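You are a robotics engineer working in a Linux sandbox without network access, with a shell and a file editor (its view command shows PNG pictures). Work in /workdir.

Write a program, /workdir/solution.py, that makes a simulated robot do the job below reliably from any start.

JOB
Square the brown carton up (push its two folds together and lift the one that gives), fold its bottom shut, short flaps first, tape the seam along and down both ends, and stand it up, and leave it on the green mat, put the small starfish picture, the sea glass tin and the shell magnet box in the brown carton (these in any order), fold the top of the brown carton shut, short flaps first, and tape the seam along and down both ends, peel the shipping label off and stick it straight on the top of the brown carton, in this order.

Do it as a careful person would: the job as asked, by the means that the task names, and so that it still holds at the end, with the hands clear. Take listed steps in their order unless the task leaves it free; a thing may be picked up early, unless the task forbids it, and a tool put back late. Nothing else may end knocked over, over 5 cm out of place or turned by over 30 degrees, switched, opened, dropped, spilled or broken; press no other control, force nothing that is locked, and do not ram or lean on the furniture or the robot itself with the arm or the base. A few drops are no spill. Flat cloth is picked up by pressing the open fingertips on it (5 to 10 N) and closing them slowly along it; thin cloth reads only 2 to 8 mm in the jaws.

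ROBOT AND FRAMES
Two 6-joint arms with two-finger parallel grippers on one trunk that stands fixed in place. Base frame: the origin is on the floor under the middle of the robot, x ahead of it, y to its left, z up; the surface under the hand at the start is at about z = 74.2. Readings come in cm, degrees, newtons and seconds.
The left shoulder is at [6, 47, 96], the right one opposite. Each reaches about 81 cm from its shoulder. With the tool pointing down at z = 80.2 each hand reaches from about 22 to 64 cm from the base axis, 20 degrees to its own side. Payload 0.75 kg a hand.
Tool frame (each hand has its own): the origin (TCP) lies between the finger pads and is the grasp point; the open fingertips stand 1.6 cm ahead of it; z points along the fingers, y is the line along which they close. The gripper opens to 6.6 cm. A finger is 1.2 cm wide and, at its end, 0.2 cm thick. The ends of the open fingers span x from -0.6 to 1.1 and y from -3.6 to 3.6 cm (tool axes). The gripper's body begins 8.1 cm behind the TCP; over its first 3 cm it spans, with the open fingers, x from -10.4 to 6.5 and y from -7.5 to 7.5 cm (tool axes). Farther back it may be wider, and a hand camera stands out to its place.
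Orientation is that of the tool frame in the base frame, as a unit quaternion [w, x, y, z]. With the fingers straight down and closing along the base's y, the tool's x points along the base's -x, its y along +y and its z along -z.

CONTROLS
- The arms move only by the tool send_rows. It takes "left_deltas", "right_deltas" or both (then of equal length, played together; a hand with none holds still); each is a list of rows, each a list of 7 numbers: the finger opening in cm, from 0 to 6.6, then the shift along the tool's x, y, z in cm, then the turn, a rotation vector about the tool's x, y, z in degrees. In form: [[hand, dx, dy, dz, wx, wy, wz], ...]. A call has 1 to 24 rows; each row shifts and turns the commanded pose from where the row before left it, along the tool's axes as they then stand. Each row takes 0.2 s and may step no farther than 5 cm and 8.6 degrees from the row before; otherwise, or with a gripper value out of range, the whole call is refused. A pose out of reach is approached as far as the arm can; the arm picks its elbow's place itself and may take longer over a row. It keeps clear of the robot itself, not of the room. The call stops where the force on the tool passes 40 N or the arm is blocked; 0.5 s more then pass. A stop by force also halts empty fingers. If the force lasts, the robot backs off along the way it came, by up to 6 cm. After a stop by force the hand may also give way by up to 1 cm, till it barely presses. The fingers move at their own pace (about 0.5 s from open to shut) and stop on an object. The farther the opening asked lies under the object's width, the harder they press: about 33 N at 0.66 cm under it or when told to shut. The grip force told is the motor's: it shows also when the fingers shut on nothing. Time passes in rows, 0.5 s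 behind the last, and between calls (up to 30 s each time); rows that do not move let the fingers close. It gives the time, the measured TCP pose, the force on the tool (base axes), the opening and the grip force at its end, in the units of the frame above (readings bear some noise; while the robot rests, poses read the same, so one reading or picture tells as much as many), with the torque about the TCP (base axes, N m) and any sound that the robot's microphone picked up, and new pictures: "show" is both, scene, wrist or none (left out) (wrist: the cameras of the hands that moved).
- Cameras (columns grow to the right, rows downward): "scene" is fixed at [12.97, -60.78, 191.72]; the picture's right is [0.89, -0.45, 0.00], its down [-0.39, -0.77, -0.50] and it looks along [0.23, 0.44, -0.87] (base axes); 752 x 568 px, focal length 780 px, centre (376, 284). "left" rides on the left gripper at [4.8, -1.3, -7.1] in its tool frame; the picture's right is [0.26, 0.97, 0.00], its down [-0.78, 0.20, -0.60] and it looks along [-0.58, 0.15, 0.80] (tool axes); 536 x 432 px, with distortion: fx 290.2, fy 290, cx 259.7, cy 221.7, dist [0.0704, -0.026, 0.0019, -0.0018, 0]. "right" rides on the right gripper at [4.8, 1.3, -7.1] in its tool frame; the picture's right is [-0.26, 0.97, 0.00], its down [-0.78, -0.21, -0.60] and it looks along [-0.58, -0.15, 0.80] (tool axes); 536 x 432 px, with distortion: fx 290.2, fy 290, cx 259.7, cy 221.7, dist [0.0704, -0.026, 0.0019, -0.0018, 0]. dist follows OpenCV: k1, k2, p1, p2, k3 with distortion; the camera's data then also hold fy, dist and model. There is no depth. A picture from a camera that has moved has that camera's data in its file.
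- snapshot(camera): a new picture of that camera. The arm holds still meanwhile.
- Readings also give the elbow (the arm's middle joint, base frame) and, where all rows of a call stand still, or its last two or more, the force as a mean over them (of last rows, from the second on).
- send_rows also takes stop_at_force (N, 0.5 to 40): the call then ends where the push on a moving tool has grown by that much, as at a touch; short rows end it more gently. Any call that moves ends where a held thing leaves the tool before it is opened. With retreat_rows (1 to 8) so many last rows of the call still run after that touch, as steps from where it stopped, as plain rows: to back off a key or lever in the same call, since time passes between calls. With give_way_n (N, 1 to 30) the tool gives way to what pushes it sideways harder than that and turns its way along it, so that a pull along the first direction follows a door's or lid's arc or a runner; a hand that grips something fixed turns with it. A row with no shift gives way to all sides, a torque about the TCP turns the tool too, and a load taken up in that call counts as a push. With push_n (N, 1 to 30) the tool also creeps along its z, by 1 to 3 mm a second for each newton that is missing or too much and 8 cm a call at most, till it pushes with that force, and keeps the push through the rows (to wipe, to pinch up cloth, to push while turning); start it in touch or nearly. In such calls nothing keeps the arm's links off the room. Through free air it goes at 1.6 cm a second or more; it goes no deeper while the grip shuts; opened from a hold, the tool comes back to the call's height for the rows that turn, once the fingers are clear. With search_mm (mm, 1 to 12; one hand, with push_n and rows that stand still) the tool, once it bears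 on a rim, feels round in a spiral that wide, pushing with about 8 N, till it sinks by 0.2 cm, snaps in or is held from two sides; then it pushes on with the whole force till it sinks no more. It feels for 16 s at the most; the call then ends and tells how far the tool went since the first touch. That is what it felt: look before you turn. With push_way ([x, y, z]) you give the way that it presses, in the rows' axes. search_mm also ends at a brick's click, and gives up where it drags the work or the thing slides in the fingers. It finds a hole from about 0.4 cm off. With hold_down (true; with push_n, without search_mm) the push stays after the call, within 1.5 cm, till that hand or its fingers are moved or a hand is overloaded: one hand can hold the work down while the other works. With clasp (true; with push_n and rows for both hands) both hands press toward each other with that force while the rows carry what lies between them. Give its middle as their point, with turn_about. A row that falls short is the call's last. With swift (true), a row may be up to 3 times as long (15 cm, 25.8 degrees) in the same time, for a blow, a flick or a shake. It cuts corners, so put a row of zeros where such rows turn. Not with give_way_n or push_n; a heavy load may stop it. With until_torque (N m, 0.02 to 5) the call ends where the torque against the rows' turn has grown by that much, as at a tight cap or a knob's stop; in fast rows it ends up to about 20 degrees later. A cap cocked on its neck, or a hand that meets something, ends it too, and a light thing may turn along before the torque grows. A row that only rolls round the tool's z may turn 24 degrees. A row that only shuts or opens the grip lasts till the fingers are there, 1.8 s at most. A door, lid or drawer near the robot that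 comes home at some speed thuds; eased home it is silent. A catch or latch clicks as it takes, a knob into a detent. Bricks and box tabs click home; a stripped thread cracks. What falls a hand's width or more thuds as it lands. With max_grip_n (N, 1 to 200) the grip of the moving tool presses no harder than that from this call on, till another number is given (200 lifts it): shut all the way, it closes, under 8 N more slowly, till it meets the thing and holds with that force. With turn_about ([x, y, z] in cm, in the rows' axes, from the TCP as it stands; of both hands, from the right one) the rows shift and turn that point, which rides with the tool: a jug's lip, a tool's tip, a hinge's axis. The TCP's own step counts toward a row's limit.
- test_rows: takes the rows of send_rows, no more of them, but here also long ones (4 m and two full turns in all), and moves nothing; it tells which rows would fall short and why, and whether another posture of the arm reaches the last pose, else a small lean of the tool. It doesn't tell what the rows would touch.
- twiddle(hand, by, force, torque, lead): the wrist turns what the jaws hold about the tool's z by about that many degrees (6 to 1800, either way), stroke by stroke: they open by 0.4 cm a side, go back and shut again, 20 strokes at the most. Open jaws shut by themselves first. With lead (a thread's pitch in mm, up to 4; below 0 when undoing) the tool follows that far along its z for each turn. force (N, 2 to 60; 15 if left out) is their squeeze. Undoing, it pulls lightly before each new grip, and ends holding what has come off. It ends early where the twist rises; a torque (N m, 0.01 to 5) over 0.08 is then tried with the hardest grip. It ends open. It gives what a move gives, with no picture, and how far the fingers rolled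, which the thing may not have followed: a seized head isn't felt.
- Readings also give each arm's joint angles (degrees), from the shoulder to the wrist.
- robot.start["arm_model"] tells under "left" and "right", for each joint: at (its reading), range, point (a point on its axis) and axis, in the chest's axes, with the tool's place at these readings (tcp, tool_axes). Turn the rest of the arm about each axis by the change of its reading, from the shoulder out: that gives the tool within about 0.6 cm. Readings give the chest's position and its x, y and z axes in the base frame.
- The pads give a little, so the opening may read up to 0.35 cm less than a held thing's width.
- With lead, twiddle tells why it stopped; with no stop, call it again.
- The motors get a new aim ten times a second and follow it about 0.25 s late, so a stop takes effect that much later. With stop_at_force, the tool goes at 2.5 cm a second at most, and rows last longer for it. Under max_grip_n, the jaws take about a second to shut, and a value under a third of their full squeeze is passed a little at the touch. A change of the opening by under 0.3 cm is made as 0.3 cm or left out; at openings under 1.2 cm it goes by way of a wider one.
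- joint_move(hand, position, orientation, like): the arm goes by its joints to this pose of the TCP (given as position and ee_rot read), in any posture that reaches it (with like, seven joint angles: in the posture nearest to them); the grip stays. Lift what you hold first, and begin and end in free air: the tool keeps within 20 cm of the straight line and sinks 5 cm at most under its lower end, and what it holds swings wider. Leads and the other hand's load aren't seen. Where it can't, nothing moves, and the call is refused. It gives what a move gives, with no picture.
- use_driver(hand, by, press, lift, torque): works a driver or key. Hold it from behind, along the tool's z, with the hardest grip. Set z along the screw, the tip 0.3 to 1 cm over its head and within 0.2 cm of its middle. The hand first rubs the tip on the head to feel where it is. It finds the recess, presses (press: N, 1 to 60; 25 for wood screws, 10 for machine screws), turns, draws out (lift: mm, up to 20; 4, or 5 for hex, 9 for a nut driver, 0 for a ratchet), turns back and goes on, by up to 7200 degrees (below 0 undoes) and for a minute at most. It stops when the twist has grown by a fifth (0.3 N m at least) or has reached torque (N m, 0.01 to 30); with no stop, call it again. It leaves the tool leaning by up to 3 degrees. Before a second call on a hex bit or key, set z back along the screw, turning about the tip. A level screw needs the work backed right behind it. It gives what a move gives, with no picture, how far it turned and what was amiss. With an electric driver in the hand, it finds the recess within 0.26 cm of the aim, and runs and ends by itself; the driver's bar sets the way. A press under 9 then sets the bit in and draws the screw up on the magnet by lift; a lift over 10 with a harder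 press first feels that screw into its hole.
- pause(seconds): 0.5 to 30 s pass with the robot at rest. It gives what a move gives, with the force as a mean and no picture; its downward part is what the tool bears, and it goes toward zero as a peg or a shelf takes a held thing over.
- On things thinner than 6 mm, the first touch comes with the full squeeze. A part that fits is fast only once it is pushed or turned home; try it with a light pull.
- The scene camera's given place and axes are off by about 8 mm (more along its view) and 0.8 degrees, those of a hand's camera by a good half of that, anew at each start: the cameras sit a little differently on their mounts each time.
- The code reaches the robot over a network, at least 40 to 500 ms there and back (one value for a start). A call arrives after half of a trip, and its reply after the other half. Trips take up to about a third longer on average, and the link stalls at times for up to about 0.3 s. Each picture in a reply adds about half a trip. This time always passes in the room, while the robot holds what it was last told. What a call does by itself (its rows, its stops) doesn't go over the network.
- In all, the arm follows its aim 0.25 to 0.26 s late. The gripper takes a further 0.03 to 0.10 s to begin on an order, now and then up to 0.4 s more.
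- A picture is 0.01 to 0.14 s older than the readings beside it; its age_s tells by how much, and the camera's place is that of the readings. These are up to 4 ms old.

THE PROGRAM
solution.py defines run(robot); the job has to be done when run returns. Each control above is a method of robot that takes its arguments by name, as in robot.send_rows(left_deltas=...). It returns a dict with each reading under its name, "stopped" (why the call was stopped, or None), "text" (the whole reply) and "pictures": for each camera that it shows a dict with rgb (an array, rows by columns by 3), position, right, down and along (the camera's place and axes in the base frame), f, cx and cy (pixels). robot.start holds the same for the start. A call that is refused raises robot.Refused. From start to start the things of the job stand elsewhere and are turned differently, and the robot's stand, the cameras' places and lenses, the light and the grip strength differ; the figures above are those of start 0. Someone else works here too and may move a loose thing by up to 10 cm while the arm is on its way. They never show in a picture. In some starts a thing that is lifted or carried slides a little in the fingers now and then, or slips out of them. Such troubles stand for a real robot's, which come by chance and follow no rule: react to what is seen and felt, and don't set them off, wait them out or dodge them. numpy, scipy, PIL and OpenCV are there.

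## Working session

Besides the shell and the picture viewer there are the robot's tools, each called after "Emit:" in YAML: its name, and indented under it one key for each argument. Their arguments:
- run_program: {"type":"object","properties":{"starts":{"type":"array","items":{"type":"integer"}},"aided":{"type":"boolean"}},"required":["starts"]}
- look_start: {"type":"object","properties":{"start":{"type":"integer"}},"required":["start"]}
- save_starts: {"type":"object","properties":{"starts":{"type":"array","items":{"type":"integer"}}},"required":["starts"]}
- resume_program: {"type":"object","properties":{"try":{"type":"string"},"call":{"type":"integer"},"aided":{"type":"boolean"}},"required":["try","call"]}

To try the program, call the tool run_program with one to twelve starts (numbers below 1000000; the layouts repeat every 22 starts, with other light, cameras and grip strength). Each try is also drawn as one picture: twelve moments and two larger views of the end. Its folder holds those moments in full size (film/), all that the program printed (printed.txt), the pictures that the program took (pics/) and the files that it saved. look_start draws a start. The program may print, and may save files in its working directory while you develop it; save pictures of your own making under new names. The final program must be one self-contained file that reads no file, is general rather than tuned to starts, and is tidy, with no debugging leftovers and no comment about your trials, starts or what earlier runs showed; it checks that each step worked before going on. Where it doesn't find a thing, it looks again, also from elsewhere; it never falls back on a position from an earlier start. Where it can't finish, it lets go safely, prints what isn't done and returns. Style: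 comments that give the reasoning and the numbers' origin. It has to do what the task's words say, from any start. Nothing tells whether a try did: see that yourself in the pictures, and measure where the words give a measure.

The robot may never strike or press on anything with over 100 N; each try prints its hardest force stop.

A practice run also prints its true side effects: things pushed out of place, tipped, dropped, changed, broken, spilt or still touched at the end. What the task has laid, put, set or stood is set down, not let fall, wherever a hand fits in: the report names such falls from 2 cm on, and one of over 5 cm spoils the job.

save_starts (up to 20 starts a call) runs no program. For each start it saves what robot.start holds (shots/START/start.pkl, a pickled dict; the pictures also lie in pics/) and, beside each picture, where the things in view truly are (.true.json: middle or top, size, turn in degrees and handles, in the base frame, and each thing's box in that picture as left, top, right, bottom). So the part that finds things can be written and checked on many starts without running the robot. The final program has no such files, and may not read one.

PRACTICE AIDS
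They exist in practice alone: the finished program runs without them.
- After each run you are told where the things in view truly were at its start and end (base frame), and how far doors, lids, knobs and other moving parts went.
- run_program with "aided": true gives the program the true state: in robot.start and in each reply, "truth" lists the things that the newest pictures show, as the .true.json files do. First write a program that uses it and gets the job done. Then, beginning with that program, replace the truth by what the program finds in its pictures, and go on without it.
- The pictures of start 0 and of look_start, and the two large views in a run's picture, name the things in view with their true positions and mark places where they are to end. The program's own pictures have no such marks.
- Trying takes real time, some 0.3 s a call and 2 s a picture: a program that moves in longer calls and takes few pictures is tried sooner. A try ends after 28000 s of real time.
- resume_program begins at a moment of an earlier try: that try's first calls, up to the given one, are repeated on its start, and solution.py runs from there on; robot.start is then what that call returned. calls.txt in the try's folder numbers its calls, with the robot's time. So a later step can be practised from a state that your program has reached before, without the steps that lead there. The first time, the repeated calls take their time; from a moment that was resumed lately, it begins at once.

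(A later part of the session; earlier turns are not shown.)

```bash
cd /workdir; cat src/c_view.py src/d_things.py
```

```text
# ----------------------------------------------------------------------------
# Pictures: colour maps, and the fit of a painted model to them.
# ----------------------------------------------------------------------------
TABLE_TOP = np.array([(x, y, TABLE) for x in (23, 59) for y in (-58, 58)])  # the part that is in plain view
USUAL_RATIOS = np.array([(-0.04, -0.03), (0.18, -0.32), (-0.42, -0.18)])  # of table, carton and mat: see tones()


def ramp(value, low, high):
    return np.clip((value - low) / (high - low), 0, 1)


def tones(log):
    """Log colour as brightness, at half weight because shadows change it, and two ratios that they do not."""
    return log.mean(-1) / 2, log[..., 0] - log[..., 1], log[..., 2] - log[..., 1]


class View:
    """A picture, straightened to that of a pinhole camera, and the camera's pose."""

    def __init__(self, picture, cast=(0, 0)):
        f = picture["f"]
        self.K = np.array([[f, 0, picture["cx"]], [0, picture.get("fy", f), picture["cy"]], [0, 0, 1]])
        self.rgb = cv2.undistort(np.ascontiguousarray(picture["rgb"]), self.K, vec(*picture.get("dist", [0] * 5)))
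        self.pose = pose(picture["position"], axes(picture["along"], x=vec(*picture["right"])))
        self.clear = cv2.erode(np.float32(self.rgb.max(2) > 0), np.ones((7, 7)), borderValue=0)
        log = np.log(cv2.GaussianBlur(self.rgb.astype(np.float32), (0, 0), 0.7) + 8)
        self.shade, self.redness, self.blueness = _, red, blue = tones(log - np.float32((cast[0], 0, cast[1])))
        self.card = ramp(red - blue, 0.2, 0.4)  # carton 0.5, tape 1.0, table and paper under 0.2
        self.paper = 1 - self.card
        self.orange = ramp(red - blue, 0.7, 0.9)
        self.blue = ramp(blue - red, 0.3, 0.5) * ramp(blue, 0.1, 0.18)  # the gun's hub and handle
        green = ramp(-red - blue, 0.2, 0.45) * ramp(-blue, 0.02, 0.07)
        self.green = cv2.morphologyEx(green, cv2.MORPH_CLOSE, np.ones((5, 5)))  # across the mat's grid lines
        self.mat = np.maximum(self.green, self.card / 2)  # under the carton there may or may not be mat

    def cast(self):
        """The camera's colour cast: by how much the two ratios are off, on what is lit but not dazzling."""
        usable = (self.paint([(TABLE_TOP, 1)]) > 0) & (self.shade > 2.15) & (self.rgb.max(2) < 250)
        off = np.dstack([self.redness, self.blueness])[usable][:, None] - USUAL_RATIOS
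        return np.median(off[np.arange(len(off)), norm(off, axis=2).argmin(1)], 0) if len(off) > 2000 else (0, 0)

    def hide(self, shapes):
        """Leave out what these parts of the robot may cover, except where it has a thing's colour."""
        coloured = np.maximum.reduce([self.card, self.green, self.blue]) > 0.5
        self.clear *= (self.paint([(corners, 1) for corners in shapes]) == 0) | coloured

    def pixels(self, points):
        c = place(inv(self.pose), points) @ self.K.T
        return c[..., :2] / np.maximum(c[..., 2:], 0.1)

    def at_level(self, pixels, z):
        pixels = np.asarray(pixels, float)
        rays = np.concatenate([pixels, np.ones_like(pixels[..., :1])], -1) @ (self.pose[:3, :3] @ inv(self.K)).T
        return self.pose[:3, 3] + rays * (z - self.pose[2, 3]) / np.minimum(rays[..., 2:], -1e-3)

    def sample(self, image, points, border=cv2.BORDER_CONSTANT):
        uv = self.pixels(points).astype(np.float32).reshape(-1, points.shape[-2], 2)
        out = cv2.remap(image, uv[..., 0], uv[..., 1], cv2.INTER_LINEAR, borderMode=border)
        return out.reshape(points.shape[:-1] + image.shape[2:])

    def outline(self, corners):
        """The convex outline in pixels of a set of corners, without what lies behind the camera."""
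        depth = (corners - self.pose[:3, 3]) @ self.pose[:3, 2] - 3
        if depth.min() < 0:
            i, k = np.nonzero((depth[:, None] > 0) & (depth < 0))
            cuts = corners[i] + (corners[k] - corners[i]) * (depth[i] / (depth[i] - depth[k]))[:, None]
            corners = np.vstack([corners[depth > 0], cuts])
        return cv2.convexHull(self.pixels(corners).astype(np.float32))[:, 0] if len(corners) else np.zeros((1, 2))

    def paint(self, parts, corner=(0, 0), size=None, scale=1.0):
        """The number of the last of the parts, (corners, number), that covers each pixel of a window."""
        image = np.zeros(size or self.clear.shape, np.uint8)
        for corners, number in parts:
            points = (self.outline(corners) + 0.5 - corner) * scale - 0.5
            cv2.fillPoly(image, [np.round(points * 16).astype(np.int32)], number, shift=4)
        return image

    def search(self, kind, centre, reach, turns, cell, hidden=False):
        """Correlate a thing's pattern with the picture seen from above: the best (x, y, turn) and its score."""
        image, (pattern, corner) = np.dstack([getattr(self, name) for name in kind.maps]), kind.pattern(cell)
        shown = (self.clear > 0) & np.logical_not(hidden)
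        bare = shown & (self.card < 0.5) & (self.paint([(TABLE_TOP, 1)]) > 0)
        table = np.median(image[bare if bare.sum() > 2000 else shown], 0)
        image = np.where(shown[..., None], image, table).astype(np.float32)
        if kind.maps[0] == "shade":  # shadows, and the dark beyond the table's edge, would outweigh a pale thing
            image[..., 0] = np.maximum(image[..., 0], table[0] + pattern[..., 0].min() - 0.1)
        spare, best = int(reach / cell), (None, -np.inf)
        xs, ys = (corner[k] + cell * np.arange(-spare, pattern.shape[1 - k] + spare) for k in (0, 1))
        spots = np.stack(np.meshgrid(xs, ys, [kind.level]), -1)[:, :, 0]
        for turn in turns:
            M = level_pose(*centre[:2], turn)
            seen = cv2.GaussianBlur(self.sample(image, place(M, spots), cv2.BORDER_REPLICATE), (0, 0), 0.2 / cell)
            gain = cv2.matchTemplate(seen, pattern, cv2.TM_CCOEFF) / ((pattern - pattern.mean((0, 1))) ** 2).sum()
            likeness = cv2.matchTemplate(seen, pattern, cv2.TM_CCOEFF_NORMED) ** 2 + 1e-6
            score = 2 * gain * likeness / (likeness + gain ** 2)  # 1 only for the same pattern at the same contrast
            row, column = np.unravel_index(score.argmax(), score.shape)
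            if score.max() > best[1]:
                best = vec(*place(M, cell * vec(column - spare, row - spare, 0))[:2], turn), score.max()
        return best

    def find(self, kind, centre, reach, hidden):
        """The likeliest pose of a thing within reach of centre, and its score: 0 if it is not fully in the picture."""
        rough, _ = self.search(kind, centre, reach, kind.turns, 0.4, hidden)
        fine, score = self.search(kind, rough, 1.2, rough[2] + np.arange(-7, 7.1, 1), 0.1, hidden)
        corners = np.vstack([corners for corners, _ in kind.at(level_pose(*fine))])
        return level_pose(*fine), score * (self.sample(self.clear, corners[None]).mean() > 0.7)

    def match(self, maps, parts_of, start, spread, levels=(8, 4, 2, 1)):
        """Fit the numbers of a model, known to about spread, so that its parts 1, 2... cover maps 1, 2...

        Gauss-Newton on blurred pictures, from coarse to fine.  Returns the numbers and the share of
        the model's visible area that agrees with the picture.
        """
        p, spread, shape = vec(*start), vec(*spread), np.array(self.clear.shape[::-1])

        def corners(p):
            return np.clip(self.pixels(np.vstack([c for c, _ in parts_of(p)])), -shape, 2 * shape)

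        for level in levels:
            at = corners(p)
            low = np.clip(at.min(0) - 5 * level - 3, 0, shape - 8).astype(int)
            size = np.maximum((np.minimum(at.max(0) + 5 * level + 3, shape) - low) // level, 1).astype(int)
            window = np.s_[low[1]:low[1] + size[1] * level, low[0]:low[0] + size[0] * level]

            def shrink(image):
                return cv2.GaussianBlur(cv2.resize(image, tuple(size), interpolation=cv2.INTER_AREA), (0, 0), 1)

            def painted(p):
                image = self.paint(parts_of(p), low, (3 * size[1], 3 * size[0]), 3 / level)
                return np.array([shrink(np.float32(image == k + 1)) for k in range(len(maps))])

            care = shrink(self.clear[window])
            seen = np.array([shrink((m * self.clear)[window]) for m in maps]) / np.maximum(care, 0.05)
            nudges = [d / 100 for d in np.diag(spread)]
            nudges = [d * min(100, level / max(norm(corners(p + d) - at, axis=1).mean(), 1e-6)) / 2 for d in nudges]
            for _ in range(8):
                model = painted(p)
                slopes = np.array([((painted(p + d) - painted(p - d)) * care).ravel() / (2 * d.sum()) for d in nudges])
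                weight = 0.5 * level ** 2  # at full size this trusts each 15 px of outline to 0.7 px
                step = np.linalg.solve(weight * slopes @ slopes.T + np.diag(spread ** -2),
                                       weight * slopes @ ((seen - model) * care).ravel() + (start - p) / spread ** 2)
                p = p + step
                if (np.abs(step) < 0.2 * np.sum(nudges, 0)).all():
                    break
        self.misfit = float((np.abs(seen - model) * care).sum() * level ** 2)
        return p, float((np.minimum(seen, model) * care).sum() / max((model * care).sum(), 20))


# ----------------------------------------------------------------------------
# The things of the job, as measured in pictures of them.
# ----------------------------------------------------------------------------
MAT = 74.2  # height of the mat's top
HALF_LONG, HALF_SHORT, HALF_WALL, FLAP, CARD = 11.0, 7.5, 4.8, 7.45, 0.35


def slab(xs, ys, zs):
    return np.array([(x, y, z) for x in xs for y in ys for z in np.atleast_1d(zs)], float)


def drum(x, y, radius, zs):
    return np.array([(x + radius * cos(a), y + radius * sin(a), z) for a in range(0, 360, 15) for z in np.atleast_1d(zs)])


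def box(xs, ys, top, M=np.eye(4)):
    """An obstacle that stands on the table: its pose and half sizes."""
    low, high = vec(xs[0], ys[0], TABLE), vec(xs[1], ys[1], top)
    return M @ pose((low + high) / 2), (high - low) / 2


class Kind:
    """A thing's looks: convex parts, each with the values that it has in the named maps of a View.

    Its frame lies on the floor, so z is the height that a part has while the thing is on the table.
    Without maps the values are colours, for a light in which the table in the thing's shadow reads 136.
    """

    def __init__(self, name, level, parts, boxes=(), maps=None, turns=range(0, 360, 10)):
        self.name, self.level, self.parts, self.boxes, self.turns = name, level, parts, boxes, turns
        self.maps = maps or ("shade", "redness", "blueness")
        self.values = [v if maps else tones(np.log(vec(*v) / 136)) for _, v in parts]

    def at(self, M):
        return [(place(M, corners), int(np.argmax(v)) + 1) for corners, v in self.parts]

    def pattern(self, cell):
        """The thing from above with a rim of table round it, and the place of the first pixel."""
        corners = np.vstack([c[:, :2] for c, _ in self.parts])
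        low, size = corners.min(0) - 0.8, np.round((np.ptp(corners, axis=0) + 1.6) / cell).astype(int) + 1
        image = np.zeros((4 * size[1], 4 * size[0], len(self.maps)), np.float32)
        for (c, _), value in zip(self.parts, self.values):
            outline = cv2.convexHull(np.float32((c[:, :2] - low) / cell * 4 + 1.5))
            cv2.fillPoly(image, [np.round(outline * 16).astype(np.int32)], [float(v) for v in value], shift=4)
        return cv2.GaussianBlur(cv2.resize(image, tuple(size), interpolation=cv2.INTER_AREA), (0, 0), 0.2 / cell), low


WHITE = (205, 200, 198)
GREEN_MAT = Kind("green mat", MAT, [(slab((-15, 15), (-22, 22), MAT), [1])], maps=["mat"], turns=range(-30, 31, 3))
FLAT_CARTON = Kind("carton", 75, [(slab((-18.7, 18.7), (-12.3, 12.3), 75), [1])], maps=["card"], turns=range(-180, 0, 3))
TIN = Kind("sea glass tin", 77.6, [(drum(0, 0, 2.7, 77.6), WHITE), (drum(0, 0, 2.4, 77.6), (95, 160, 170))],
           [box((-2.7, 2.7), (-2.7, 2.7), 77.6)], turns=[0])
MAGNETS = Kind("shell magnet box", 77.2,
               [(slab((-4, 4), (-2.5, 2.5), 77.2), WHITE), (slab((-4, 4), (-2.5, -1), 77.2), (135, 165, 171)),
                (slab((-3.3, 3.3), (0.5, 1.3), 77.2), (150, 148, 148))], [box((-4, 4), (-2.5, 2.5), 77.2)])
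PICTURE = Kind("starfish picture", 76.6,  # sky, sea, surf, sand, the starfish and a piece of glass
               [(slab((-5, 5), ys, 76.6), colour) for ys, colour in (((1.2, 2.6), (185, 198, 205)), (
                   (-0.7, 1.2), (140, 178, 190)), ((-1.8, -0.7), WHITE), ((-2.6, -1.8), (220, 200, 170)))]
               + [(place(level_pose(2.3, 0.1, a), slab((0, 2), (-0.5, 0.5), 76.6)), (205, 175, 140)) for a in range(10, 360, 72)]
               + [(drum(-2.8, -0.7, 0.9, 76.6), (135, 188, 165))],
               [box((-5, 5), (-2.6, 2.6), 77.2)])
# x runs from the handle to the roll; the roll's axis is upright while the gun lies on the table.
GUN = Kind("tape gun", 79, [(slab((-15.35, -2.2), (-2.7, -0.7), (75.8, 77.9)), (1, 0)),
                            (drum(3.9, 0.8, 5.4, (74.6, 79.4)), (0, 1)), (drum(3.9, 0.8, 3.7, 79.6), (1, 0))],
           [box((-15.5, 0), (-3, -0.4), 78.2), box((6, 15.5), (-6.5, 2), 80)]
           + [box((-5.4, 5.4), (-2.7, 2.7), 80, level_pose(3.9, 0.8, a)) for a in (0, 60, 120)], maps=["blue", "orange"])
# The label on its feeder; its end with the bar code stands free from x = -5.7 to -2.2.
LABEL = Kind("shipping label", 81.5,
             [(slab((-2.2, 8), (-5.7, 5.7), 81.5), (65, 65, 78)), (slab((-5.7, 5.7), (-3.8, 3.8), 81.5), WHITE),
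              (slab((-4.4, -2.3), (-2.9, 2.9), 81.5), (135, 133, 131)), (slab((-0.8, 0.3), (-3.1, 3.1), 81.5), (190, 150, 145))],
             [box((-2.4, 8.6), (-6, 6), 81.6), box((-5.7, 0), (-3.8, 3.8), 81.6)])
ITEMS = (PICTURE, MAGNETS, TIN)


class Carton:
    """The carton's state.  Its frame has x along the long walls and z toward the flaps that are worked on.

    It lies on a long wall (flat at skew 2, square at 90), or stands on its top flaps, or on its bottom.
    flaps are the angles of the short (-x, +x) and the long flaps (-y, +y): 0 is straight, 90 is shut.
    """

    def __init__(self, stance, x, y, turn, skew=90, flaps=(0, 0, 0, 0)):
        self.stance, self.x, self.y, self.turn, self.skew, self.flaps = stance, x, y, turn, skew, tuple(flaps)

    def but(self, **changes):
        return Carton(**{**vars(self), **changes})

    def changed(self, p):
        """With x, y, turn, skew and perhaps the flaps changed by these amounts."""
        flaps = np.add(self.flaps, p[4:]) if len(p) > 4 else self.flaps
        return Carton(self.stance, self.x + p[0], self.y + p[1], self.turn + p[2], self.skew + p[3], flaps)

    def off(self, other):
        """How far it is from another place, in cm; 4 degrees of turn move its ends by about 1 cm."""
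        return max(norm((self.x - other.x, self.y - other.y)), abs(self.turn - other.turn) / 4)

    def squared(self, skew):
        """Opened to this skew while its lower wall stays where it is."""
        return self.changed((*self.frame[:2, 0] * HALF_SHORT * (cos(skew) - cos(self.skew)), 0, skew - self.skew))

    @property
    def frame(self):
        if self.stance == "lying":
            return level_pose(self.x, self.y, self.turn, MAT + CARD + HALF_SHORT * sin(self.skew)) @ pose(R=rot(X, 90))
        foot = FLAP + 0.15 if self.stance == "on flaps" else CARD / 2
        return level_pose(self.x, self.y, self.turn, MAT + foot + HALF_WALL)

    @property
    def rim(self):
        return self.frame @ pose(Z * HALF_WALL)

    @property
    def top(self):
        """On the shut flaps."""
        return self.frame @ pose(Z * (HALF_WALL + CARD / 2))

    def parts(self):
        across, frame, parts = vec(cos(self.skew), sin(self.skew), 0), self.frame, []
        sides = [(s * HALF_LONG * X, across * HALF_SHORT, s * np.cross(across, Z)) for s in (-1, 1)]
        sides += [(s * HALF_SHORT * across, X * HALF_LONG, s * Y) for s in (-1, 1)]
        for (middle, along, out), angle in zip(sides, self.flaps):
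            spans = [(middle - Z * HALF_WALL, Z * 2 * HALF_WALL, out)]
            spans += [(middle + Z * HALF_WALL, (Z * cos(angle) - out * sin(angle)) * FLAP, out * cos(angle) + Z * sin(angle))]
            spans += [(middle - Z * HALF_WALL, -out * FLAP, -Z) if self.stance == "on bottom" else
                      (middle - Z * HALF_WALL, -Z * FLAP, out)]
            for foot, span, face in spans:
                corners = foot + out * CARD / 2 + (SIGNS + (0, 1, 0)) @ np.array([along, span / 2, face * CARD / 2])
                parts.append((place(frame, corners), 2))
        return parts

    def bounds(self):
        corners = place(inv(self.frame), np.vstack([c for c, _ in self.parts()]))
        low, high = corners.min(0), corners.max(0)
        return self.frame @ pose((low + high) / 2), (high - low) / 2

    def boxes(self):
        """The carton as obstacles; flaps that are spread count by themselves, as a hand may go under them."""
        boxes = [self.but(flaps=np.maximum(self.flaps, 0)).bounds()]
        for angle, (corners, _) in zip(self.flaps, self.parts()[1::3]):
            edges = (corners[[4, 2, 1]] - corners[0]).T / 2
            if angle < -10:
                boxes.append((pose(corners.mean(0), edges / norm(edges, axis=0)), norm(edges, axis=0)))
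        return boxes
```

```bash
cd /workdir; rm -rf tmp/src_079; cp -r src tmp/src_079; cat src/h_close.py | sed -n 1,129p; cat dev/ed.py; cat dev/harness.py | head -150
```

```text
# ----------------------------------------------------------------------------
# Folding an end of the carton shut.  Poses are in the frame of the rim:
# x along the seam, toward the right arm's end, and z up.
# ----------------------------------------------------------------------------
class Folding(Squaring):
    def bending_pose(self, carton, hinge, along, way, angle, gap, lean):
        """One fingertip on a flap that is bent this way by this angle, with the other so far before it."""
        radius, tilt = np.interp(angle, (40, 90), (6.1, 4.5)), np.interp(angle, (0, 40, 70, 110), (3, 8, 20, 12))
        tip = hinge - 0.4 * Z + radius * (Z * cos(angle) + way * sin(angle)) + 0.3 * (Z * sin(angle) - way * cos(angle))
        # Leaning along the crease, the hand's body stays clear of the other flaps.
        R = axes(pointing(way, tilt, along)[:, 2] - along * np.tan(np.radians(lean)), x=along)
        return carton.rim @ tip_at(tip + gap / 2 * (way * cos(tilt) + Z * sin(tilt)), R)

    def short_flap_pose(self, carton, arm, angle, gap=0.0):
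        along = vec(cos(carton.skew), sin(carton.skew), 0) * arm.side
        # The near camera has to dip in between the long flaps before the hand leans to lift the far one over them.
        lean = np.interp(angle, (105, 140), (10, 21))
        return self.bending_pose(carton, -arm.side * HALF_LONG * X - 2.3 * along, along, np.cross(along, Z), angle, gap, lean)

    def from_both_sides(self, force):
        """A force of the left hand, in the carton's axes, and its mirror image for the right hand."""
        return {arm: self.carton.frame[:3, :3] @ (vec(arm.side, arm.side, 1) * force) for arm in self.arms}

    def pinch_and_bend(self, pose_for, way, goal):
        """Pinch two opposite flaps, pull the carton square and to the goal by them, and bend them to 75 degrees."""
        def paths_for(carton):
            states = [(0, CARD), (11, 0.7), (22, 1), (32, 1.4), (42, 1.7), (46, 3.2), (60, 3.2), (75, 3.2)]
            pinch = {arm: pose_for(carton, arm, 0, CARD) for arm in self.arms}
            return {arm: [shifted(pinch[arm], 4.5 * Z), pinch[arm]] + [pose_for(goal, arm, *state) for state in states]
                    for arm in self.arms}

        paths = self.reach_for_carton(paths_for, 4.5)
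        self.go({arm: path[1] for arm, path in paths.items()}, 1)
        self.settle(*self.arms)
        self.set_grip(0, *self.arms, max_grip_n=8)
        self.go({arm: path[2] for arm, path in paths.items()}, 1, 2)
        self.carton = goal
        # The hands stay upright, so the fingers have to part as the flaps lean over between them.
        for grip, part, ahead, down in ((0, np.s_[3:5], 3, 1), (1.4, np.s_[5:7], 4, 2), (3.2, np.s_[7:], 1, 5)):
            self.left.grip = self.right.grip = grip
            self.go({arm: path[part] for arm, path in paths.items()}, 0.6, push=self.from_both_sides(way * ahead - Z * down))

    def crease(self, pose_for, way, most):
        """Bend two flaps on from about 75 degrees and let them go: they spring back by about 55 degrees."""
        def bend(angles, step, force):
            self.go({arm: [pose_for(self.carton, arm, angle) for angle in angles] for arm in self.arms}, step,
                    push=self.from_both_sides(force))

        self.left.grip = self.right.grip = 0
        bend((85, 95), 0.6, -5 * Z)
        bend(np.linspace(95, most, 6)[1:], 0.5, 6.5 * (way * cos(most) - Z * sin(most)))
        self.settle(*self.arms, within=1.2)
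        self.take(self.robot.pause(seconds=15))  # a crease gives way slowly
        bend(np.linspace(most, most - 105, 11)[1:], 1, 0 * Z)
        self.go({arm: shifted(arm.aim, out) for arm, out in self.from_both_sides(4.5 * Z - 1.5 * way).items()})

    def fold_short_flaps(self):
        """The long flaps would jam on short ones that do not rest near 90.  Folded in, these also keep the carton square."""
        def paths_for(carton):
            angles = np.linspace(min(*carton.flaps[:2], 60) - 20, 80, 8)
            paths = {arm: [self.short_flap_pose(carton, arm, angle) for angle in angles] for arm in self.arms}
            return {arm: [shifted(path[0], 4.5 * Z)] + path for arm, path in paths.items()}

        if max(self.carton.flaps[:2]) < 30:
            goal = self.taping_place(self.carton.stance).but(flaps=(40, 40, *self.carton.flaps[2:]))
            self.pinch_and_bend(self.short_flap_pose, X, goal)
        else:
            self.go({arm: path[1:] for arm, path in self.reach_for_carton(paths_for, 0).items()}, 0.7)
        self.crease(self.short_flap_pose, X, 146)
        self.carton = self.carton.but(flaps=(85, 85, *self.carton.flaps[2:]))

    def long_flap_pose(self, carton, arm, angle):
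        inward = -arm.side * Y
        back = np.interp(angle, (-75, -15), (2.5, 0.5))  # the edge of a spread flap rides on the finger's shank
        tip = -inward * HALF_SHORT + 5.5 * (Z * cos(angle) + inward * sin(angle)) + back * (Z * sin(angle) - inward * cos(angle))
        # Each arm comes aslant from its own end.  Flatter fingers would lift the carton by its spread flaps.
        slant, least = (60, 45) if arm is self.left else (30, 27)
        tilt = np.interp(angle, (-20, 20, 90), (least, 45, 40))
        return carton.rim @ tip_at(tip, pointing(rot(Z, slant) @ inward, tilt, -arm.side * Z))

    def fold_long_flaps(self):
        """Both at once, so that the pushes cancel.  False if they jam on a short flap."""
        def paths_for(carton):
            first = min(carton.flaps[2:])
            angles = np.maximum((first, first * 0.67 + 7, first * 0.33 + 14, 22, 35, 50, 65, 78, 90), first - 5)
            paths = {arm: [self.long_flap_pose(carton, arm, angle) for angle in angles] for arm in self.arms}
            return {arm: [shifted(path[0], 3.5 * arm.side * carton.frame[:3, 1])] + path for arm, path in paths.items()}

        paths = self.reach_for_carton(paths_for, 0)
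        for part in (np.s_[1:3], np.s_[3:6]):
            self.go({arm: path[part] for arm, path in paths.items()}, 0.5, push=self.from_both_sides((0, -4, -1.5)))
        for force in (4, 4, 7, 7, 10, 10, 13, 13, None):
            if (self.right.lag() - self.left.lag()) @ self.carton.frame[:3, 1] < 1.2:
                break
            if force is None:
                self.go({arm: path[4::-1] for arm, path in paths.items()}, 1, push=self.from_both_sides((0, 0, 0)))
                return False
            self.press(self.from_both_sides((0, -force, -0.3 * force)), 20)
        self.go({arm: path[6:] for arm, path in paths.items()}, 0.5, push=self.from_both_sides((0, 0, -5)))
        self.carton = self.carton.but(flaps=(90,) * 4)
        return True

    def fold_shut(self):
        """Ends with the left hand holding both long flaps down, one fingertip on each."""
        left, right = self.arms
        if min(self.carton.flaps) > 25:  # folded once already, and perhaps pushed away since
            self.slide_carton(self.taping_place(self.carton.stance).but(flaps=self.carton.flaps), 3)
        for _ in range(3):
            if max(self.carton.flaps[2:]) < 25:
                self.fold_short_flaps()
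            if self.fold_long_flaps():
                break
        else:
            raise Trouble("the flaps jam")
        self.press({right: -7 * Z})
        self.find_carton()
        rim = self.carton.rim
        self.go({left: shifted(left.aim, rim[:3, :3] @ vec(0, 3, 9))}, 1.5, push={left: 0 * Z})
        # Its flap has sprung up to 40 degrees; the outer fingertip takes it down again.
        path = [rim @ tip_at(vec(-7.5, y, z), pointing(X, 45, -Z)) for y, z in ((1.2, 8), (1.2, 3), (0.3, 1.5), (0, 0.4))]
        left.grip = 6.6
        self.go({left: path[0]})
        self.settle(left)
        self.go({left: path[1]}, 0.7)
        # 20 N, at a friction of 0.3, keep the carton from sliding under the roller and the tape's pull.
        self.go({left: path[2:]}, 0.4, push={left: -20 * Z})
        self.go({right: shifted(right.aim, rim[:3, :3] @ vec(0, -4, 5))}, 1.5, push={right: 0 * Z})


def edit(f,*pairs):
    s=open(f).read()
    for a,b in pairs:
        assert s.count(a)==1,(f,a,s.count(a)); s=s.replace(a,b)
    open(f,'w').write(s)
# ======================= DEV HARNESS =======================
import pickle, time, traceback, glob
np.set_printoptions(precision=1, suppress=True, linewidth=200)
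import builtins
def log(*a):
    with open('log.txt','a') as f: builtins.print(*a,file=f)
def print(*a):
    import sys
    builtins.print(*a)
    if sys.exc_info()[1]: log('TROUBLE',' '.join(x.name for x in traceback.extract_tb(sys.exc_info()[2]) if x.name not in('g','h','attempt')),type(sys.exc_info()[1]).__name__,str(sys.exc_info()[1])[:150])
class Spy:
    def __init__(s,robot,n=0):
        s._r=robot; s.start=robot.start; s.Refused=robot.Refused; s.n=n; s.tr={}; s.job=None; s.rd=np.eye(4); s.quiet=False; s.last=None; s.seen(robot.start)
    def seen(s,o):
        s.fresh={t['name'].replace('brown carton ',''):dict(t) for t in o.get('truth',[])}
        j=s.job
        if j and j.sightings and 'green mat' in s.tr and j.mat is not None and hasattr(j,'calibrated'):
            T=j.mat@inv(level_pose(*s.tr['green mat']['top'][:2],0))
            for n,t in s.fresh.items():
                if n!='green mat':
                    for k in('centre','top','handles'):
                        if k in t and np.size(t[k]) and not isinstance(t[k][0],dict): t[k]=np.round(place(T,t[k]),1).tolist()
                    if 'yaw' in t: t['yaw']+=heading(T[:,0])
        s.tr.update(s.fresh)
    def line(s):
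        m='    T '+' '.join(''.join(w[0] for w in n.split()[:2])+':%.0f'%t['now'] for n,t in sorted(s.fresh.items()) if 'now' in t and abs(t['now'])>1.5 and n not in('right wall','back wall'))
        c=s.fresh.get('brown carton')
        if c: m+=' C%s y%.0f t%.0f'%(c['centre'],c['yaw'],c['tilt'])
        g=s.fresh.get('blue tape gun'); j=s.job
        if g and j and j.right.weight and g.get('handles'):
            G=inv(j.gun_grip@inv(s.rd)); h=g['handles'][0]; h=h['at'] if isinstance(h,dict) else h
            a,b=place(inv(G),vec(*g['centre']))-(0,0,76.9),place(inv(G),vec(*h))-(0,0,76.9); d=a-b
            m+=' G[%.1f %.1f %.1f] tw%.0f,%.0f'%(*a,heading(d)-heading((9.38,1.66)),heading((d[0],d[2])))
        if m!=s.last: log(m)
        s.last=m
    def __getattr__(s,name):
        def call(**kw):
            if name=='send_rows' and SHOW and not s.quiet and 'show' not in kw: kw['show']=SHOW
            o=getattr(s._r,name)(**kw); s.n+=1; s.seen(o)
            for l in o['text'].split('\n'):
                if l and not l.startswith(('left_','right_','chest','time','left joints','right joints','taken','stopped','stops so far')): log(s.n,'!!',l[:200])
            if o.get('stopped'): log(s.n,'STOP',o['stopped'][:130])
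            if name=='send_rows' and not s.quiet:
                out=''
                for a in s.job.arms:
                    if a.name+'_deltas' in kw:
                        r=a.fk(np.delete(o[a.name+'_joint angles'],2)+a.zero); p=place(r,a.point); s.rd=r if a.name=='right' else s.rd
                        out+=' %s%s e%s F%s g%.2f'%(a.name[0],np.round(p,1),np.round(p-place(a.aim,a.point),1),np.round(o[a.name+'_wrist_force']).astype(int),o[a.name+'_gripper_width'])
                log(s.n,out)
                if s.fresh: s.line()
            return o
        return call
SHOW=None
KINDS={k.name:k for k in list(globals().values()) if isinstance(k,Kind)}
def flat(v):
    if isinstance(v,Kind): return '__kind:'+v.name
    if isinstance(v,dict): return {flat(k):flat(x) for k,x in v.items()}
    if isinstance(v,(list,tuple,set)): return type(v)(flat(x) for x in v)
    if hasattr(v,'__dict__') and type(v).__name__ in globals(): return {'__cls':type(v).__name__,'__id':id(v),**flat(v.__dict__)}
    return v
def unflat(v,seen):
    if isinstance(v,str) and v.startswith('__kind:'): return KINDS[v[7:]]
    if isinstance(v,dict) and '__cls' in v:
        if v['__id'] not in seen:
            o=seen[v['__id']]=object.__new__(globals()[v['__cls']]); o.__dict__.update({k:unflat(x,seen) for k,x in v.items() if not k.startswith('__')})
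        return seen[v['__id']]
    if isinstance(v,dict): return {unflat(k,seen):unflat(x,seen) for k,x in v.items()}
    if isinstance(v,(list,tuple,set)): return type(v)(unflat(x,seen) for x in v)
    return v
def key(o): return 'ck_%s.pkl'%'_'.join('%.1f'%x for x in (*o['left_position'],*o['right_position']))
def state(j): return flat({k:v for k,v in j.__dict__.items() if k not in('robot','reply')})
def ckpt(j,name):
    pickle.dump((j.robot.n,j.reply['time_s'],name,j.robot.tr,state(j)),open('ck_%d.pkl'%j.robot.n,'wb')); log('==',name,'call',j.robot.n,'t %.0f'%j.reply['time_s'])
def begin(robot,cls,ck=None):
    spy=Spy(robot)
    if 'scene' not in spy.start.get('pictures',{}): spy.start={**spy.start,'pictures':pickle.load(open('/workdir/shots/0/start.pkl','rb'))['pictures']}
    j=cls(spy); spy.job=j; j.at=None
    if ck:
        best=None
        for f in glob.glob('/workdir/runs/%s/ck_%d.pkl'%ck if isinstance(ck,tuple) else '/workdir/runs/%s_*/ck_*.pkl'%ck):
            c=pickle.load(open(f,'rb')); d=c[4]; e=np.abs(d['left']['motors']-j.left.motors).sum()+np.abs(d['right']['motors']-j.right.motors).sum()+abs(c[1]-robot.start['time_s'])
            if best is None or e<best[0]: best=e,f,c
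        spy.n,_,name,t,d=best[2]; spy.tr={**t,**spy.tr}; j.__dict__.update(unflat(d,{})); j.at=name; j.scene_as_told=d.get('scene_as_told',j.scene); log('resumed',best[1],name,'%.1f'%best[0])
        for a in j.arms: a.__dict__.update({**Arm(a.name).__dict__,**a.__dict__})
    return j
def snap(j,c='scene'): j.robot.snapshot(camera=c); j.robot.line()
def hush(f):
    def g(s,*a,**k):
        q=s.robot.quiet; s.robot.quiet=True
        try: return f(s,*a,**k)
        finally: s.robot.quiet=q
    return g
for _n in ('travel','settle'): setattr(Mover,_n,hush(getattr(Mover,_n)))
def after(cls,name,g):
    f=getattr(cls,name)
    def h(s,*a,**k):
        t=time.process_time()
        try: r=f(s,*a,**k)
        except Trouble as e: log('  ',name,'raised',e); raise
        g(s,r,time.process_time()-t,*a,**k); return r
    setattr(cls,name,h)
def true_carton(j):
    t=j.robot.tr; c=t.get('brown carton'); i=t.get('inside')
    if not i: return ''
    s=t['left wall']['now'] if 'left wall' in t else 0
    if j.carton.stance=='lying':
        p=vec(*c['centre'])+rot(Z,c['yaw'])@X*7.5*cos(s) if 'brown carton' in j.robot.fresh else vec(*i['top'])+rot(Z,i['yaw'])@vec(7.5*cos(s),4.24,0)
    else: p=vec(*c['centre'])+rot(Z,c['yaw']+(s if j.carton.stance=='on flaps' else -s))@X*7.6
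    k=j.carton; return 'err [%.1f %.1f] turn %.1f skew %.0f'%(k.x-p[0],k.y-p[1],wrap(k.turn-(c or i)['yaw'],180),k.skew-s)+('' if 'brown carton' in j.robot.fresh else ' (stale)')
def show_carton(j,*a,**k):
    c=j.carton; log('   carton [%.1f %.1f] turn %.1f skew %.0f'%(c.x,c.y,c.turn,c.skew),np.round(c.flaps),true_carton(j),'agree %.2f'%MATCH[-1][0],'misfit %.0f'%MATCH[-1][1],'cpu %.1f'%a[1]); j.robot.line()
MATCH=[]
after(View,'match',lambda s,r,t,*a,**k: MATCH.append((r[1],s.misfit)))
after(Sight,'find_carton',show_carton); after(Sight,'find_mat',show_carton)
def _cal(j,r,t,*a):
    j.calibrated=1
    m=j.robot.tr.get('green mat'); log('   calib',[sum(s[0] is a for s in j.sightings) for a in j.arms],'mat',j.mat[:2,3]-(m['top'][:2] if m else 0),'%.1f'%heading(j.mat[:,0]),j.left.zero,j.right.zero); show_carton(j,r,t)
after(Sight,'calibrate',_cal)
TRUE={'starfish picture':'small starfish picture','tape gun':'blue tape gun'}
def _spot(j,r,t,view,kind,*a):
    M,view.score=r
    T=j.robot.tr.get(TRUE.get(kind.name,kind.name))
    if view.score<0.35: log('   spot',kind.name,'none %.2f'%view.score)
    else: log('   spot',kind.name,'%.2f'%view.score,M[:2,3],'%.0f'%heading(M[:,0]),*(['err',M[:2,3]-T['centre'][:2],'%.0f'%wrap(heading(M[:,0])-T['yaw']-90*(kind is LABEL))] if T else []))
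after(Sight,'spot',_spot)
def _look(j,v,t,arm=None):
    with open('looks.pkl','ab') as f: pickle.dump((j.robot.n,arm.name if arm else 'scene',v.pose,np.packbits(v.clear>0),flat({k:x for k,x in j.__dict__.items() if k in('mat','carton','places','held')}),[(a.read,a.width,a.q_read) for a in j.arms],j.robot.fresh),f)
after(Sight,'look',_look)
def _gun(j,r,t,*a):
    log('   in hand',r[0],'agree %.2f'%r[1]); j.robot.rd=j.right.read; j.robot.last=None; j.robot.line()
after(Closing,'fit_gun',_gun)
after(Closing,'hold_gun',lambda j,r,t,s: log('   swivel %.1f'%s))
def _bare(v,f,g=feeder_is_bare):
    r=g(v,f); log('   feeder bare',r); return r
feeder_is_bare=_bare
after(Sight,'is_still_there',lambda j,r,t,arm,kind: log('   still there',kind.name,r))
def _search(v,r,t,kind,*a):
    if kind.name=='label': log('   label on top',r[0],'%.2f'%r[1])
after(View,'search',_search)
after(Loading,'floor_covered',lambda j,r,t: log('   covered %.0f'%r))
after(Closing,'end_is_bare',lambda j,r,t,arm: log('   bare',arm.name,r))
after(Job,'back_off',lambda j,r,t: log('   backed off',j.robot.n))
def _tape(s,f=Closing.tape_up): log('== tape%s call'%('2'*(s.carton.stance=='on bottom')),s.robot.n,'t %.0f'%s.reply['time_s']); return f(s)
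Closing.tape_up=_tape
def steps(j,todo,until=None):
    names=[n for n,_ in todo]
    try:
        for n,f in todo[names.index(j.at) if j.at else 0:]:
            ckpt(j,n)
            if n==until: break
```

```bash
cd /workdir; cat dev/y1.py dev/dr.sh dev/ck.py; cat dev/dry.py; cat dev/dry_a.py dev/dry_b.py; cat tmp/q4.py
```

```text
def which(robot):
    for n in range(20):
        s=pickle.load(open('/workdir/shots/%d/start.pkl'%n,'rb'))
        if norm(np.subtract(s['left_position']+s['right_position'],robot.start['left_position']+robot.start['right_position']))<0.3 and np.abs(s['pictures']['scene']['position']-np.array(robot.start['pictures']['scene']['position'])).max()<0.02: return n
def once(cls,name,g,count=1,when=lambda *a:True):
    f=getattr(cls,name); left=[count]
    def h(s,*a,**k):
        r=f(s,*a,**k)
        if left[0] and when(s,*a): left[0]-=1; log('INJECT after',name); g(s,*a)
        return r
    setattr(cls,name,h)
def drop(j,arm,w): j.set_grip(w,arm); j.set_grip(0,arm)
def fail(j,*a): raise Trouble('injected')
def run(robot):
    n=which(robot) if not CK else None
    j=begin(robot,Job,CK); j.exp=getattr(j,'exp',EXP.get(n,'')); log('start',n,j.exp)
    if 'G' in j.exp: once(Closing,'take_gun',lambda j:drop(j,j.right,3.2),1); once(Closing,'take_gun',lambda j:drop(j,j.right,2.6),1,lambda j:j.carton.stance=='on bottom')
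    if 'I' in j.exp:
        for k in ITEMS: once(Loading,'pick_up',lambda j,k:drop(j,j.left,6),1,lambda j,a,k=k:a is k)
    if 'J' in j.exp:
        f=Closing.crease; Closing.crease=lambda s,p,w,m:f(s,p,w,128 if m>140 and s.carton.stance=='on flaps' and max(s.carton.flaps[:2])<30 else m)
    if 'F' in j.exp:
        once(Closing,'pinch_and_bend',fail); once(Closing,'gun_sits_well',fail); once(Loading,'pick_up',fail)
        once(Mover,'feel',fail,1,lambda j,arm,way,r:j.carton.stance=='on bottom' and way@j.carton.rim[:3,0]>0)
    names='start survey square stand calib fold turn spread load fold2 peel lay smooth clear'.split()
    steps(j,[(n,f) for n,(_,f) in zip(names,j.steps())],UNTIL)
EXP={}
CK=None; UNTIL=None; INSPECT=False
#!/bin/bash
# dry run from the very start on two cores, leaving solution.py as it was
cd /workdir; sed "s/^CK=.*/CK=None; UNTIL=${U:-None}; INSPECT=False/" dev/y1.py > /tmp/y.py; cat src/[a-y]_*.py dev/harness.py /tmp/y.py > tmp/solution.py
export M=${M:-8} C=${C:-1} OMP_NUM_THREADS=1 OPENBLAS_NUM_THREADS=1
echo "$@" | xargs -n1 -P2 timeout 280 python3 dev/dry.py
exec(open('/workdir/dev/v.py').read())
exec(open('/workdir/dev/harness.py').read())
def load(run,call=None):
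    f=sorted(glob.glob(f'/workdir/runs/{run}*/ck_{call or "*"}.pkl'),key=lambda s:int(s.split('_')[-1][:-4]))[-1]
    c=pickle.load(open(f,'rb')); cls=[v for v in globals().values() if isinstance(v,type) and issubclass(v,Mover)]; j=object.__new__(max(cls,key=lambda c:len(c.__mro__))); j.__dict__.update(unflat(c[4],{})); j.tr=c[3]; return j
def layout(n):
    j=load('053',321); j.robot=None; T={}
    for f in glob.glob(f'/workdir/shots/{n}/pics/*.true.json'): T.update({t['name']:t for t in json.load(open(f))['things']})
    for a in j.arms: a.adjust(np.zeros(16))
    j.mat=level_pose(*T['green mat']['top'][:2],0); j.places={GUN:level_pose(*json.load(open('/workdir/dev/guns.json'))[str(n)])}
    for k in ITEMS+(LABEL,):
        t=T.get(TRUE.get(k.name,k.name))
        if t: j.places[k]=level_pose(*t['centre'][:2],t['yaw']+90*(k is LABEL))
    return j
def looks(run):
    """[(call, camera, View, state, truth)] of a run."""
    d=glob.glob(f'/workdir/runs/{run}')[0]; out=[]; f=open(d+'/looks.pkl','rb'); cnt={}
    files={c:sorted(glob.glob(d+f'/pics/*_{c}.png'),key=lambda s:int(os.path.basename(s).split('_')[0])) for c in('scene','left','right')}
    for c in files: files[c]=[x for x in files[c] if not os.path.basename(x).startswith('000_')]
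    while True:
        try: n,cam,P,clear,st,arms,tr=pickle.load(f)
        except EOFError: break
        k=cnt[cam]=cnt.get(cam,-1)+1
        def make(fn=files[cam][k],P=P,clear=clear):
            v=View(pic(fn)); v.pose=P; v.clear=np.unpackbits(clear)[:v.clear.size].reshape(v.clear.shape).astype(np.float32); v.file=fn; return v
        out.append((n,cam,make,unflat(st,{}),tr))
    return out
def at(run,step):
    for f in glob.glob(f'/workdir/runs/{run}/ck_*'):
        if pickle.load(open(f,'rb'))[2]==step: return load(run,f.split('_')[-1][:-4])
print=builtins.print
# dry run of solution.py: perception replaced by expectations. usage: dry.py start [start...]
import runpy,pickle,sys,os,json,glob,time,numpy as np
os.makedirs('/tmp/dry'+sys.argv[1],exist_ok=True); os.chdir('/tmp/dry'+sys.argv[1])
S=runpy.run_path('/workdir/tmp/solution.py'); g=S['run'].__globals__; globals().update({k:v for k,v in g.items() if not k.startswith('__')})
def go(n):
    open('log.txt','w'); T={}
    for f in glob.glob(f'/workdir/shots/{n}/pics/*.true.json'): T.update({t['name']:t for t in json.load(open(f))['things']})
    class Fake:
        Refused=KeyError
        def __init__(s): s.start=pickle.load(open(f'/workdir/shots/{n}/start.pkl','rb')); s.start['truth']=[]; s.rows=0; s.ck()
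        def ck(s):
            if 'CKP' in os.environ:
                c=pickle.load(open(glob.glob('/workdir/runs/%s*/ck_%s.pkl'%tuple(os.environ['CKP'].split(',')))[0],'rb')); s.start['time_s']=c[1]
                for a in('left','right'): s.start[a+'_joint angles']=np.insert(c[4][a]['motors'],2,0)
        def __getattr__(s,name):
            def f(**k):
                o=dict(s.start); o['text']=''; o['truth']=[]; o['stopped']=None; j=J[0]
                s.rows+=len(k.get('left_deltas',k.get('right_deltas',[]))); o['time_s']=s.rows*0.2+j.robot.n*0.8
                for a in j.arms:
                    M=a.aim; x,y,z,w=Rotation.from_matrix(M[:3,:3]).as_quat()
                    o[a.name+'_position']=M[:3,3]; o[a.name+'_ee_rot']=[w,x,y,z]; o[a.name+'_joint angles']=np.insert(a.q-a.zero,2,0); o[a.name+'_gripper_width']=max(a.grip,W.get(a.name,0.3))
                return o
            return f
    J=[]; W={}
    def begin_(*a,**k): J.append(begin(*a,**k)); return J[0]
    g['begin']=begin_
    def find_mat(s):
        t=T['brown carton inside']; c=vec(*t['top'])+rot(Z,t['yaw'])@vec(7.5,4.24,0); s.carton=Carton('lying',c[0],c[1],t['yaw'],2); s.mat=level_pose(*T['green mat']['top'][:2],0); s.park(*s.arms)
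    np.random.seed(n+100*int(os.environ.get('SEED',0)))
    def calib(s,w):
        for a in s.arms:
            if w==5: e=np.random.normal(size=16)*ARM_DOUBT*float(os.environ.get('J',1)); a.adjust(e); a.q=a.q+e[:6]
            s.park(s.other(a))
            if 'v' in os.environ.get('DRY',''):
                for q,_ in zip(s.grid_views(a),range(3)): s.travel(a,q)
        s.park(*s.arms)
    def find_carton(s,guess=None,*a,**k):
        s.carton=guess or s.carton
        st=[f.name for f in __import__('traceback').extract_stack()]
        if not any(n in st for n in('reach_for_carton','tape_seam','fold_shut')) or 'fold_long_flaps' in st and not getattr(s.carton,'j',0):
            if 'fold_long_flaps' in st and s.jit: return 0
            s.jit='fold_long_flaps' in st
            d=np.random.uniform(-1,1,4)*(1,1,3.5,0)*float(os.environ.get('J',1)); s.carton=s.carton.changed(d); return 2*s.jit
        return 0
    Sight.jit=False
    def spot(s,view,kind,*a):
        t=T.get(TRUE.get(kind.name,kind.name)) or ((lambda p:{'centre':p[:2],'yaw':p[2]})(json.load(open('/workdir/dev/guns.json'))[str(n)]) if kind is GUN else {'centre':[30,45],'yaw':0})
        view.score=1; W['left']={TIN:5.3,MAGNETS:4.9,PICTURE:5.1}.get(kind,0.3) if s.carton.stance=='on bottom' else 0.3; W['right']=2.1 if kind is GUN else 0.3
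        return level_pose(*t['centre'][:2],t['yaw']+90*(kind is LABEL)),1
    class V:
        score=1
        def search(s,kind,*a): return spot(J[0],s,kind)[0][:3,3],1
    Sight.bare_mat=lambda s,v:0
    Sight.find_mat=find_mat; Sight.calibrate=calib; Sight.find_carton=find_carton; Sight.spot=spot; Sight.look=lambda s,a=None:V()
    for f in glob.glob('/workdir/dev/dry_*.py'): exec(open(f).read(),{**globals(),**locals()})
    least={}; TW=[]
    def play(s,tracks,*a,**k):
        import traceback
        st=[f.name for f in traceback.extract_stack() if f.filename.endswith('solution.py') and f.name not in('g','h','run','steps','<lambda>','attempt','_tape','close_end')]
        if 'travel' in st and s.right in tracks and s.right.weight:
            R=s.right.frames(np.array(tracks[s.right]))[-1][1]; tw=np.abs(np.cross(s.right.balance,R[:,2])[:,1]*4).max(); TW.append(round(tw))
        if 'travel' not in st:
            st=st[1:] if st[0]=='tape_up' else st
            for arm,Q in tracks.items():
                Q=np.array(Q); m=min((Q-arm.zero-LOW).min(),(HIGH-Q+arm.zero).min(),min(5*arm.ik(arm.fk(q))[1] for q in Q)); w=arm.weight; arm.weight=0; c=arm.clearance(Q,s.things(),fingers=False).min(); arm.weight=w; kk=('.'.join(x[:12] for x in st[:int(os.environ.get('D',1))]),arm.name[0]); least[kk]=np.minimum(least.get(kk,(99,99,99)),(m,c,np.abs(Q[:,4]).min()))
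                if m<float(os.environ.get('V',-9)): mm=np.minimum(Q-arm.zero-LOW,HIGH-Q+arm.zero).min(1); print('   ',n,s.carton.stance,'.'.join(st),arm.name,'%.0f'%m,np.round(Q[mm.argmin()]),np.round(s.carton.turn))
        return PLAY(s,tracks,*a,**k)
    Mover.play=play; t0=time.time()
    S['run'](Fake()); L=open('log.txt').read()
    print(n,'%.0fs cpu'%(time.time()-t0),[l for l in L.split('\n') if l.startswith('==')][-1],'tw',*TW,' '.join('%s.%s:%.0f/%.1f/s%.0f'%(*k,*v) for k,v in least.items() if v[0]<float(os.environ.get('M',6)) or v[1]<float(os.environ.get('C',1)) or v[2]<10))
    for l in L.split('\n'):
        if l.startswith(('TROUBLE','GAVE')): builtins.print('    ',l[:200])
    if 'File "' in L: print(L[L.index('  File "'):][-700:])
PLAY=Mover.play
for n in sys.argv[1:]: go(int(n))
def _take(s,reply,f=Mover.__dict__.get('_t0') or Mover.take):
    f(s,reply); s.heard+='rip snap' if s.right.weight and s.carton and place(inv(s.carton.rim),place(s.right.aim,s.right.point))[0]<-21 else 'rip'
if '_t0' not in Mover.__dict__: Mover._t0=Mover.take
Mover.take=_take
Mover.feel=lambda s,arm,way,reach,*a,**k:(s.go({arm:shifted(arm.aim,way*reach/2)}),True)[1]
Closing.fit_gun=lambda s,*a:(vec(0,0,0,float(os.environ.get('SW',np.random.uniform(1,11)))),1)
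Sight.is_still_there=lambda s,*a:True
Labelling.check_label=lambda s:None
def _spot(s,view,kind,*a,f=Sight.spot): return f(s,view,kind,*a)
Sight.spot=_spot; g['feeder_is_bare']=lambda *a:True
def _fc(s,n=[0]):
    s.look_from(s.left,s.carton.frame[:3,3],33) or 1/0; return 30*sum(k not in s.places for k in ITEMS)
Loading.floor_covered=_fc
V.redness=V.blueness=0; V.sample=lambda s,im,p:np.full(p.shape[1],1 if p.shape[1]==20 else 0)
def _lf(s,*a,f=Sight.__dict__.get('_lf0') or Sight.look_from):
    v=f(s,*a)
    if v is None: builtins.print('   no look',a[1],a[3:4])
    return v
if '_lf0' not in Sight.__dict__: Sight._lf0=Sight.look_from
Sight.look_from=_lf

def _plan(start,goal,cl,margin=3.0,f=g.get('_plan0') or g['plan']):
    try: return f(start,goal,cl,margin)
    except Trouble:
        import traceback
        print('NOWAY',[x.name for x in traceback.extract_stack()][-6:-1],np.round(start),np.round(goal),np.round(cl(joint_line([start,goal],8)),1)); raise
g.setdefault('_plan0',g['plan']); g['plan']=_plan
exec(open('/workdir/dev/ck.py').read())
ims=[]
for run in ('079_start53','079_start25','079_start26','079_start32','079_start40','079_start56'):
    L=open(f'runs/{run}/log.txt').read().split('\n'); k=[i for i,l in enumerate(L) if 'feeder bare' in l][0]
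    n=max(int(l.split()[0]) for l in L[k-6:k] if l[:1].isdigit())+2
    for c,cam,make,st,tr in looks(run):
        if c==n:
            v=make(); F=st['places'][LABEL]; im=v.rgb.copy()
            vals=[]
            for xs in ((3,4,5),(6.5,7),(-1,0,1)):
                P=place(F,slab(xs,range(-3,4),LABEL.level)); s=v.sample(v.shade*v.clear,P[None]); vals.append(np.round(np.percentile(s,[10,50,90]),2))
                for u in v.pixels(P): cv2.circle(im,tuple(np.round(u).astype(int)),2,(255,0,255) if xs[0]==3 else (0,255,0) if xs[0]>0 else (0,0,255),-1)
            print(run,n,*vals); ims.append(im)
mont(ims,3,0.8)
```

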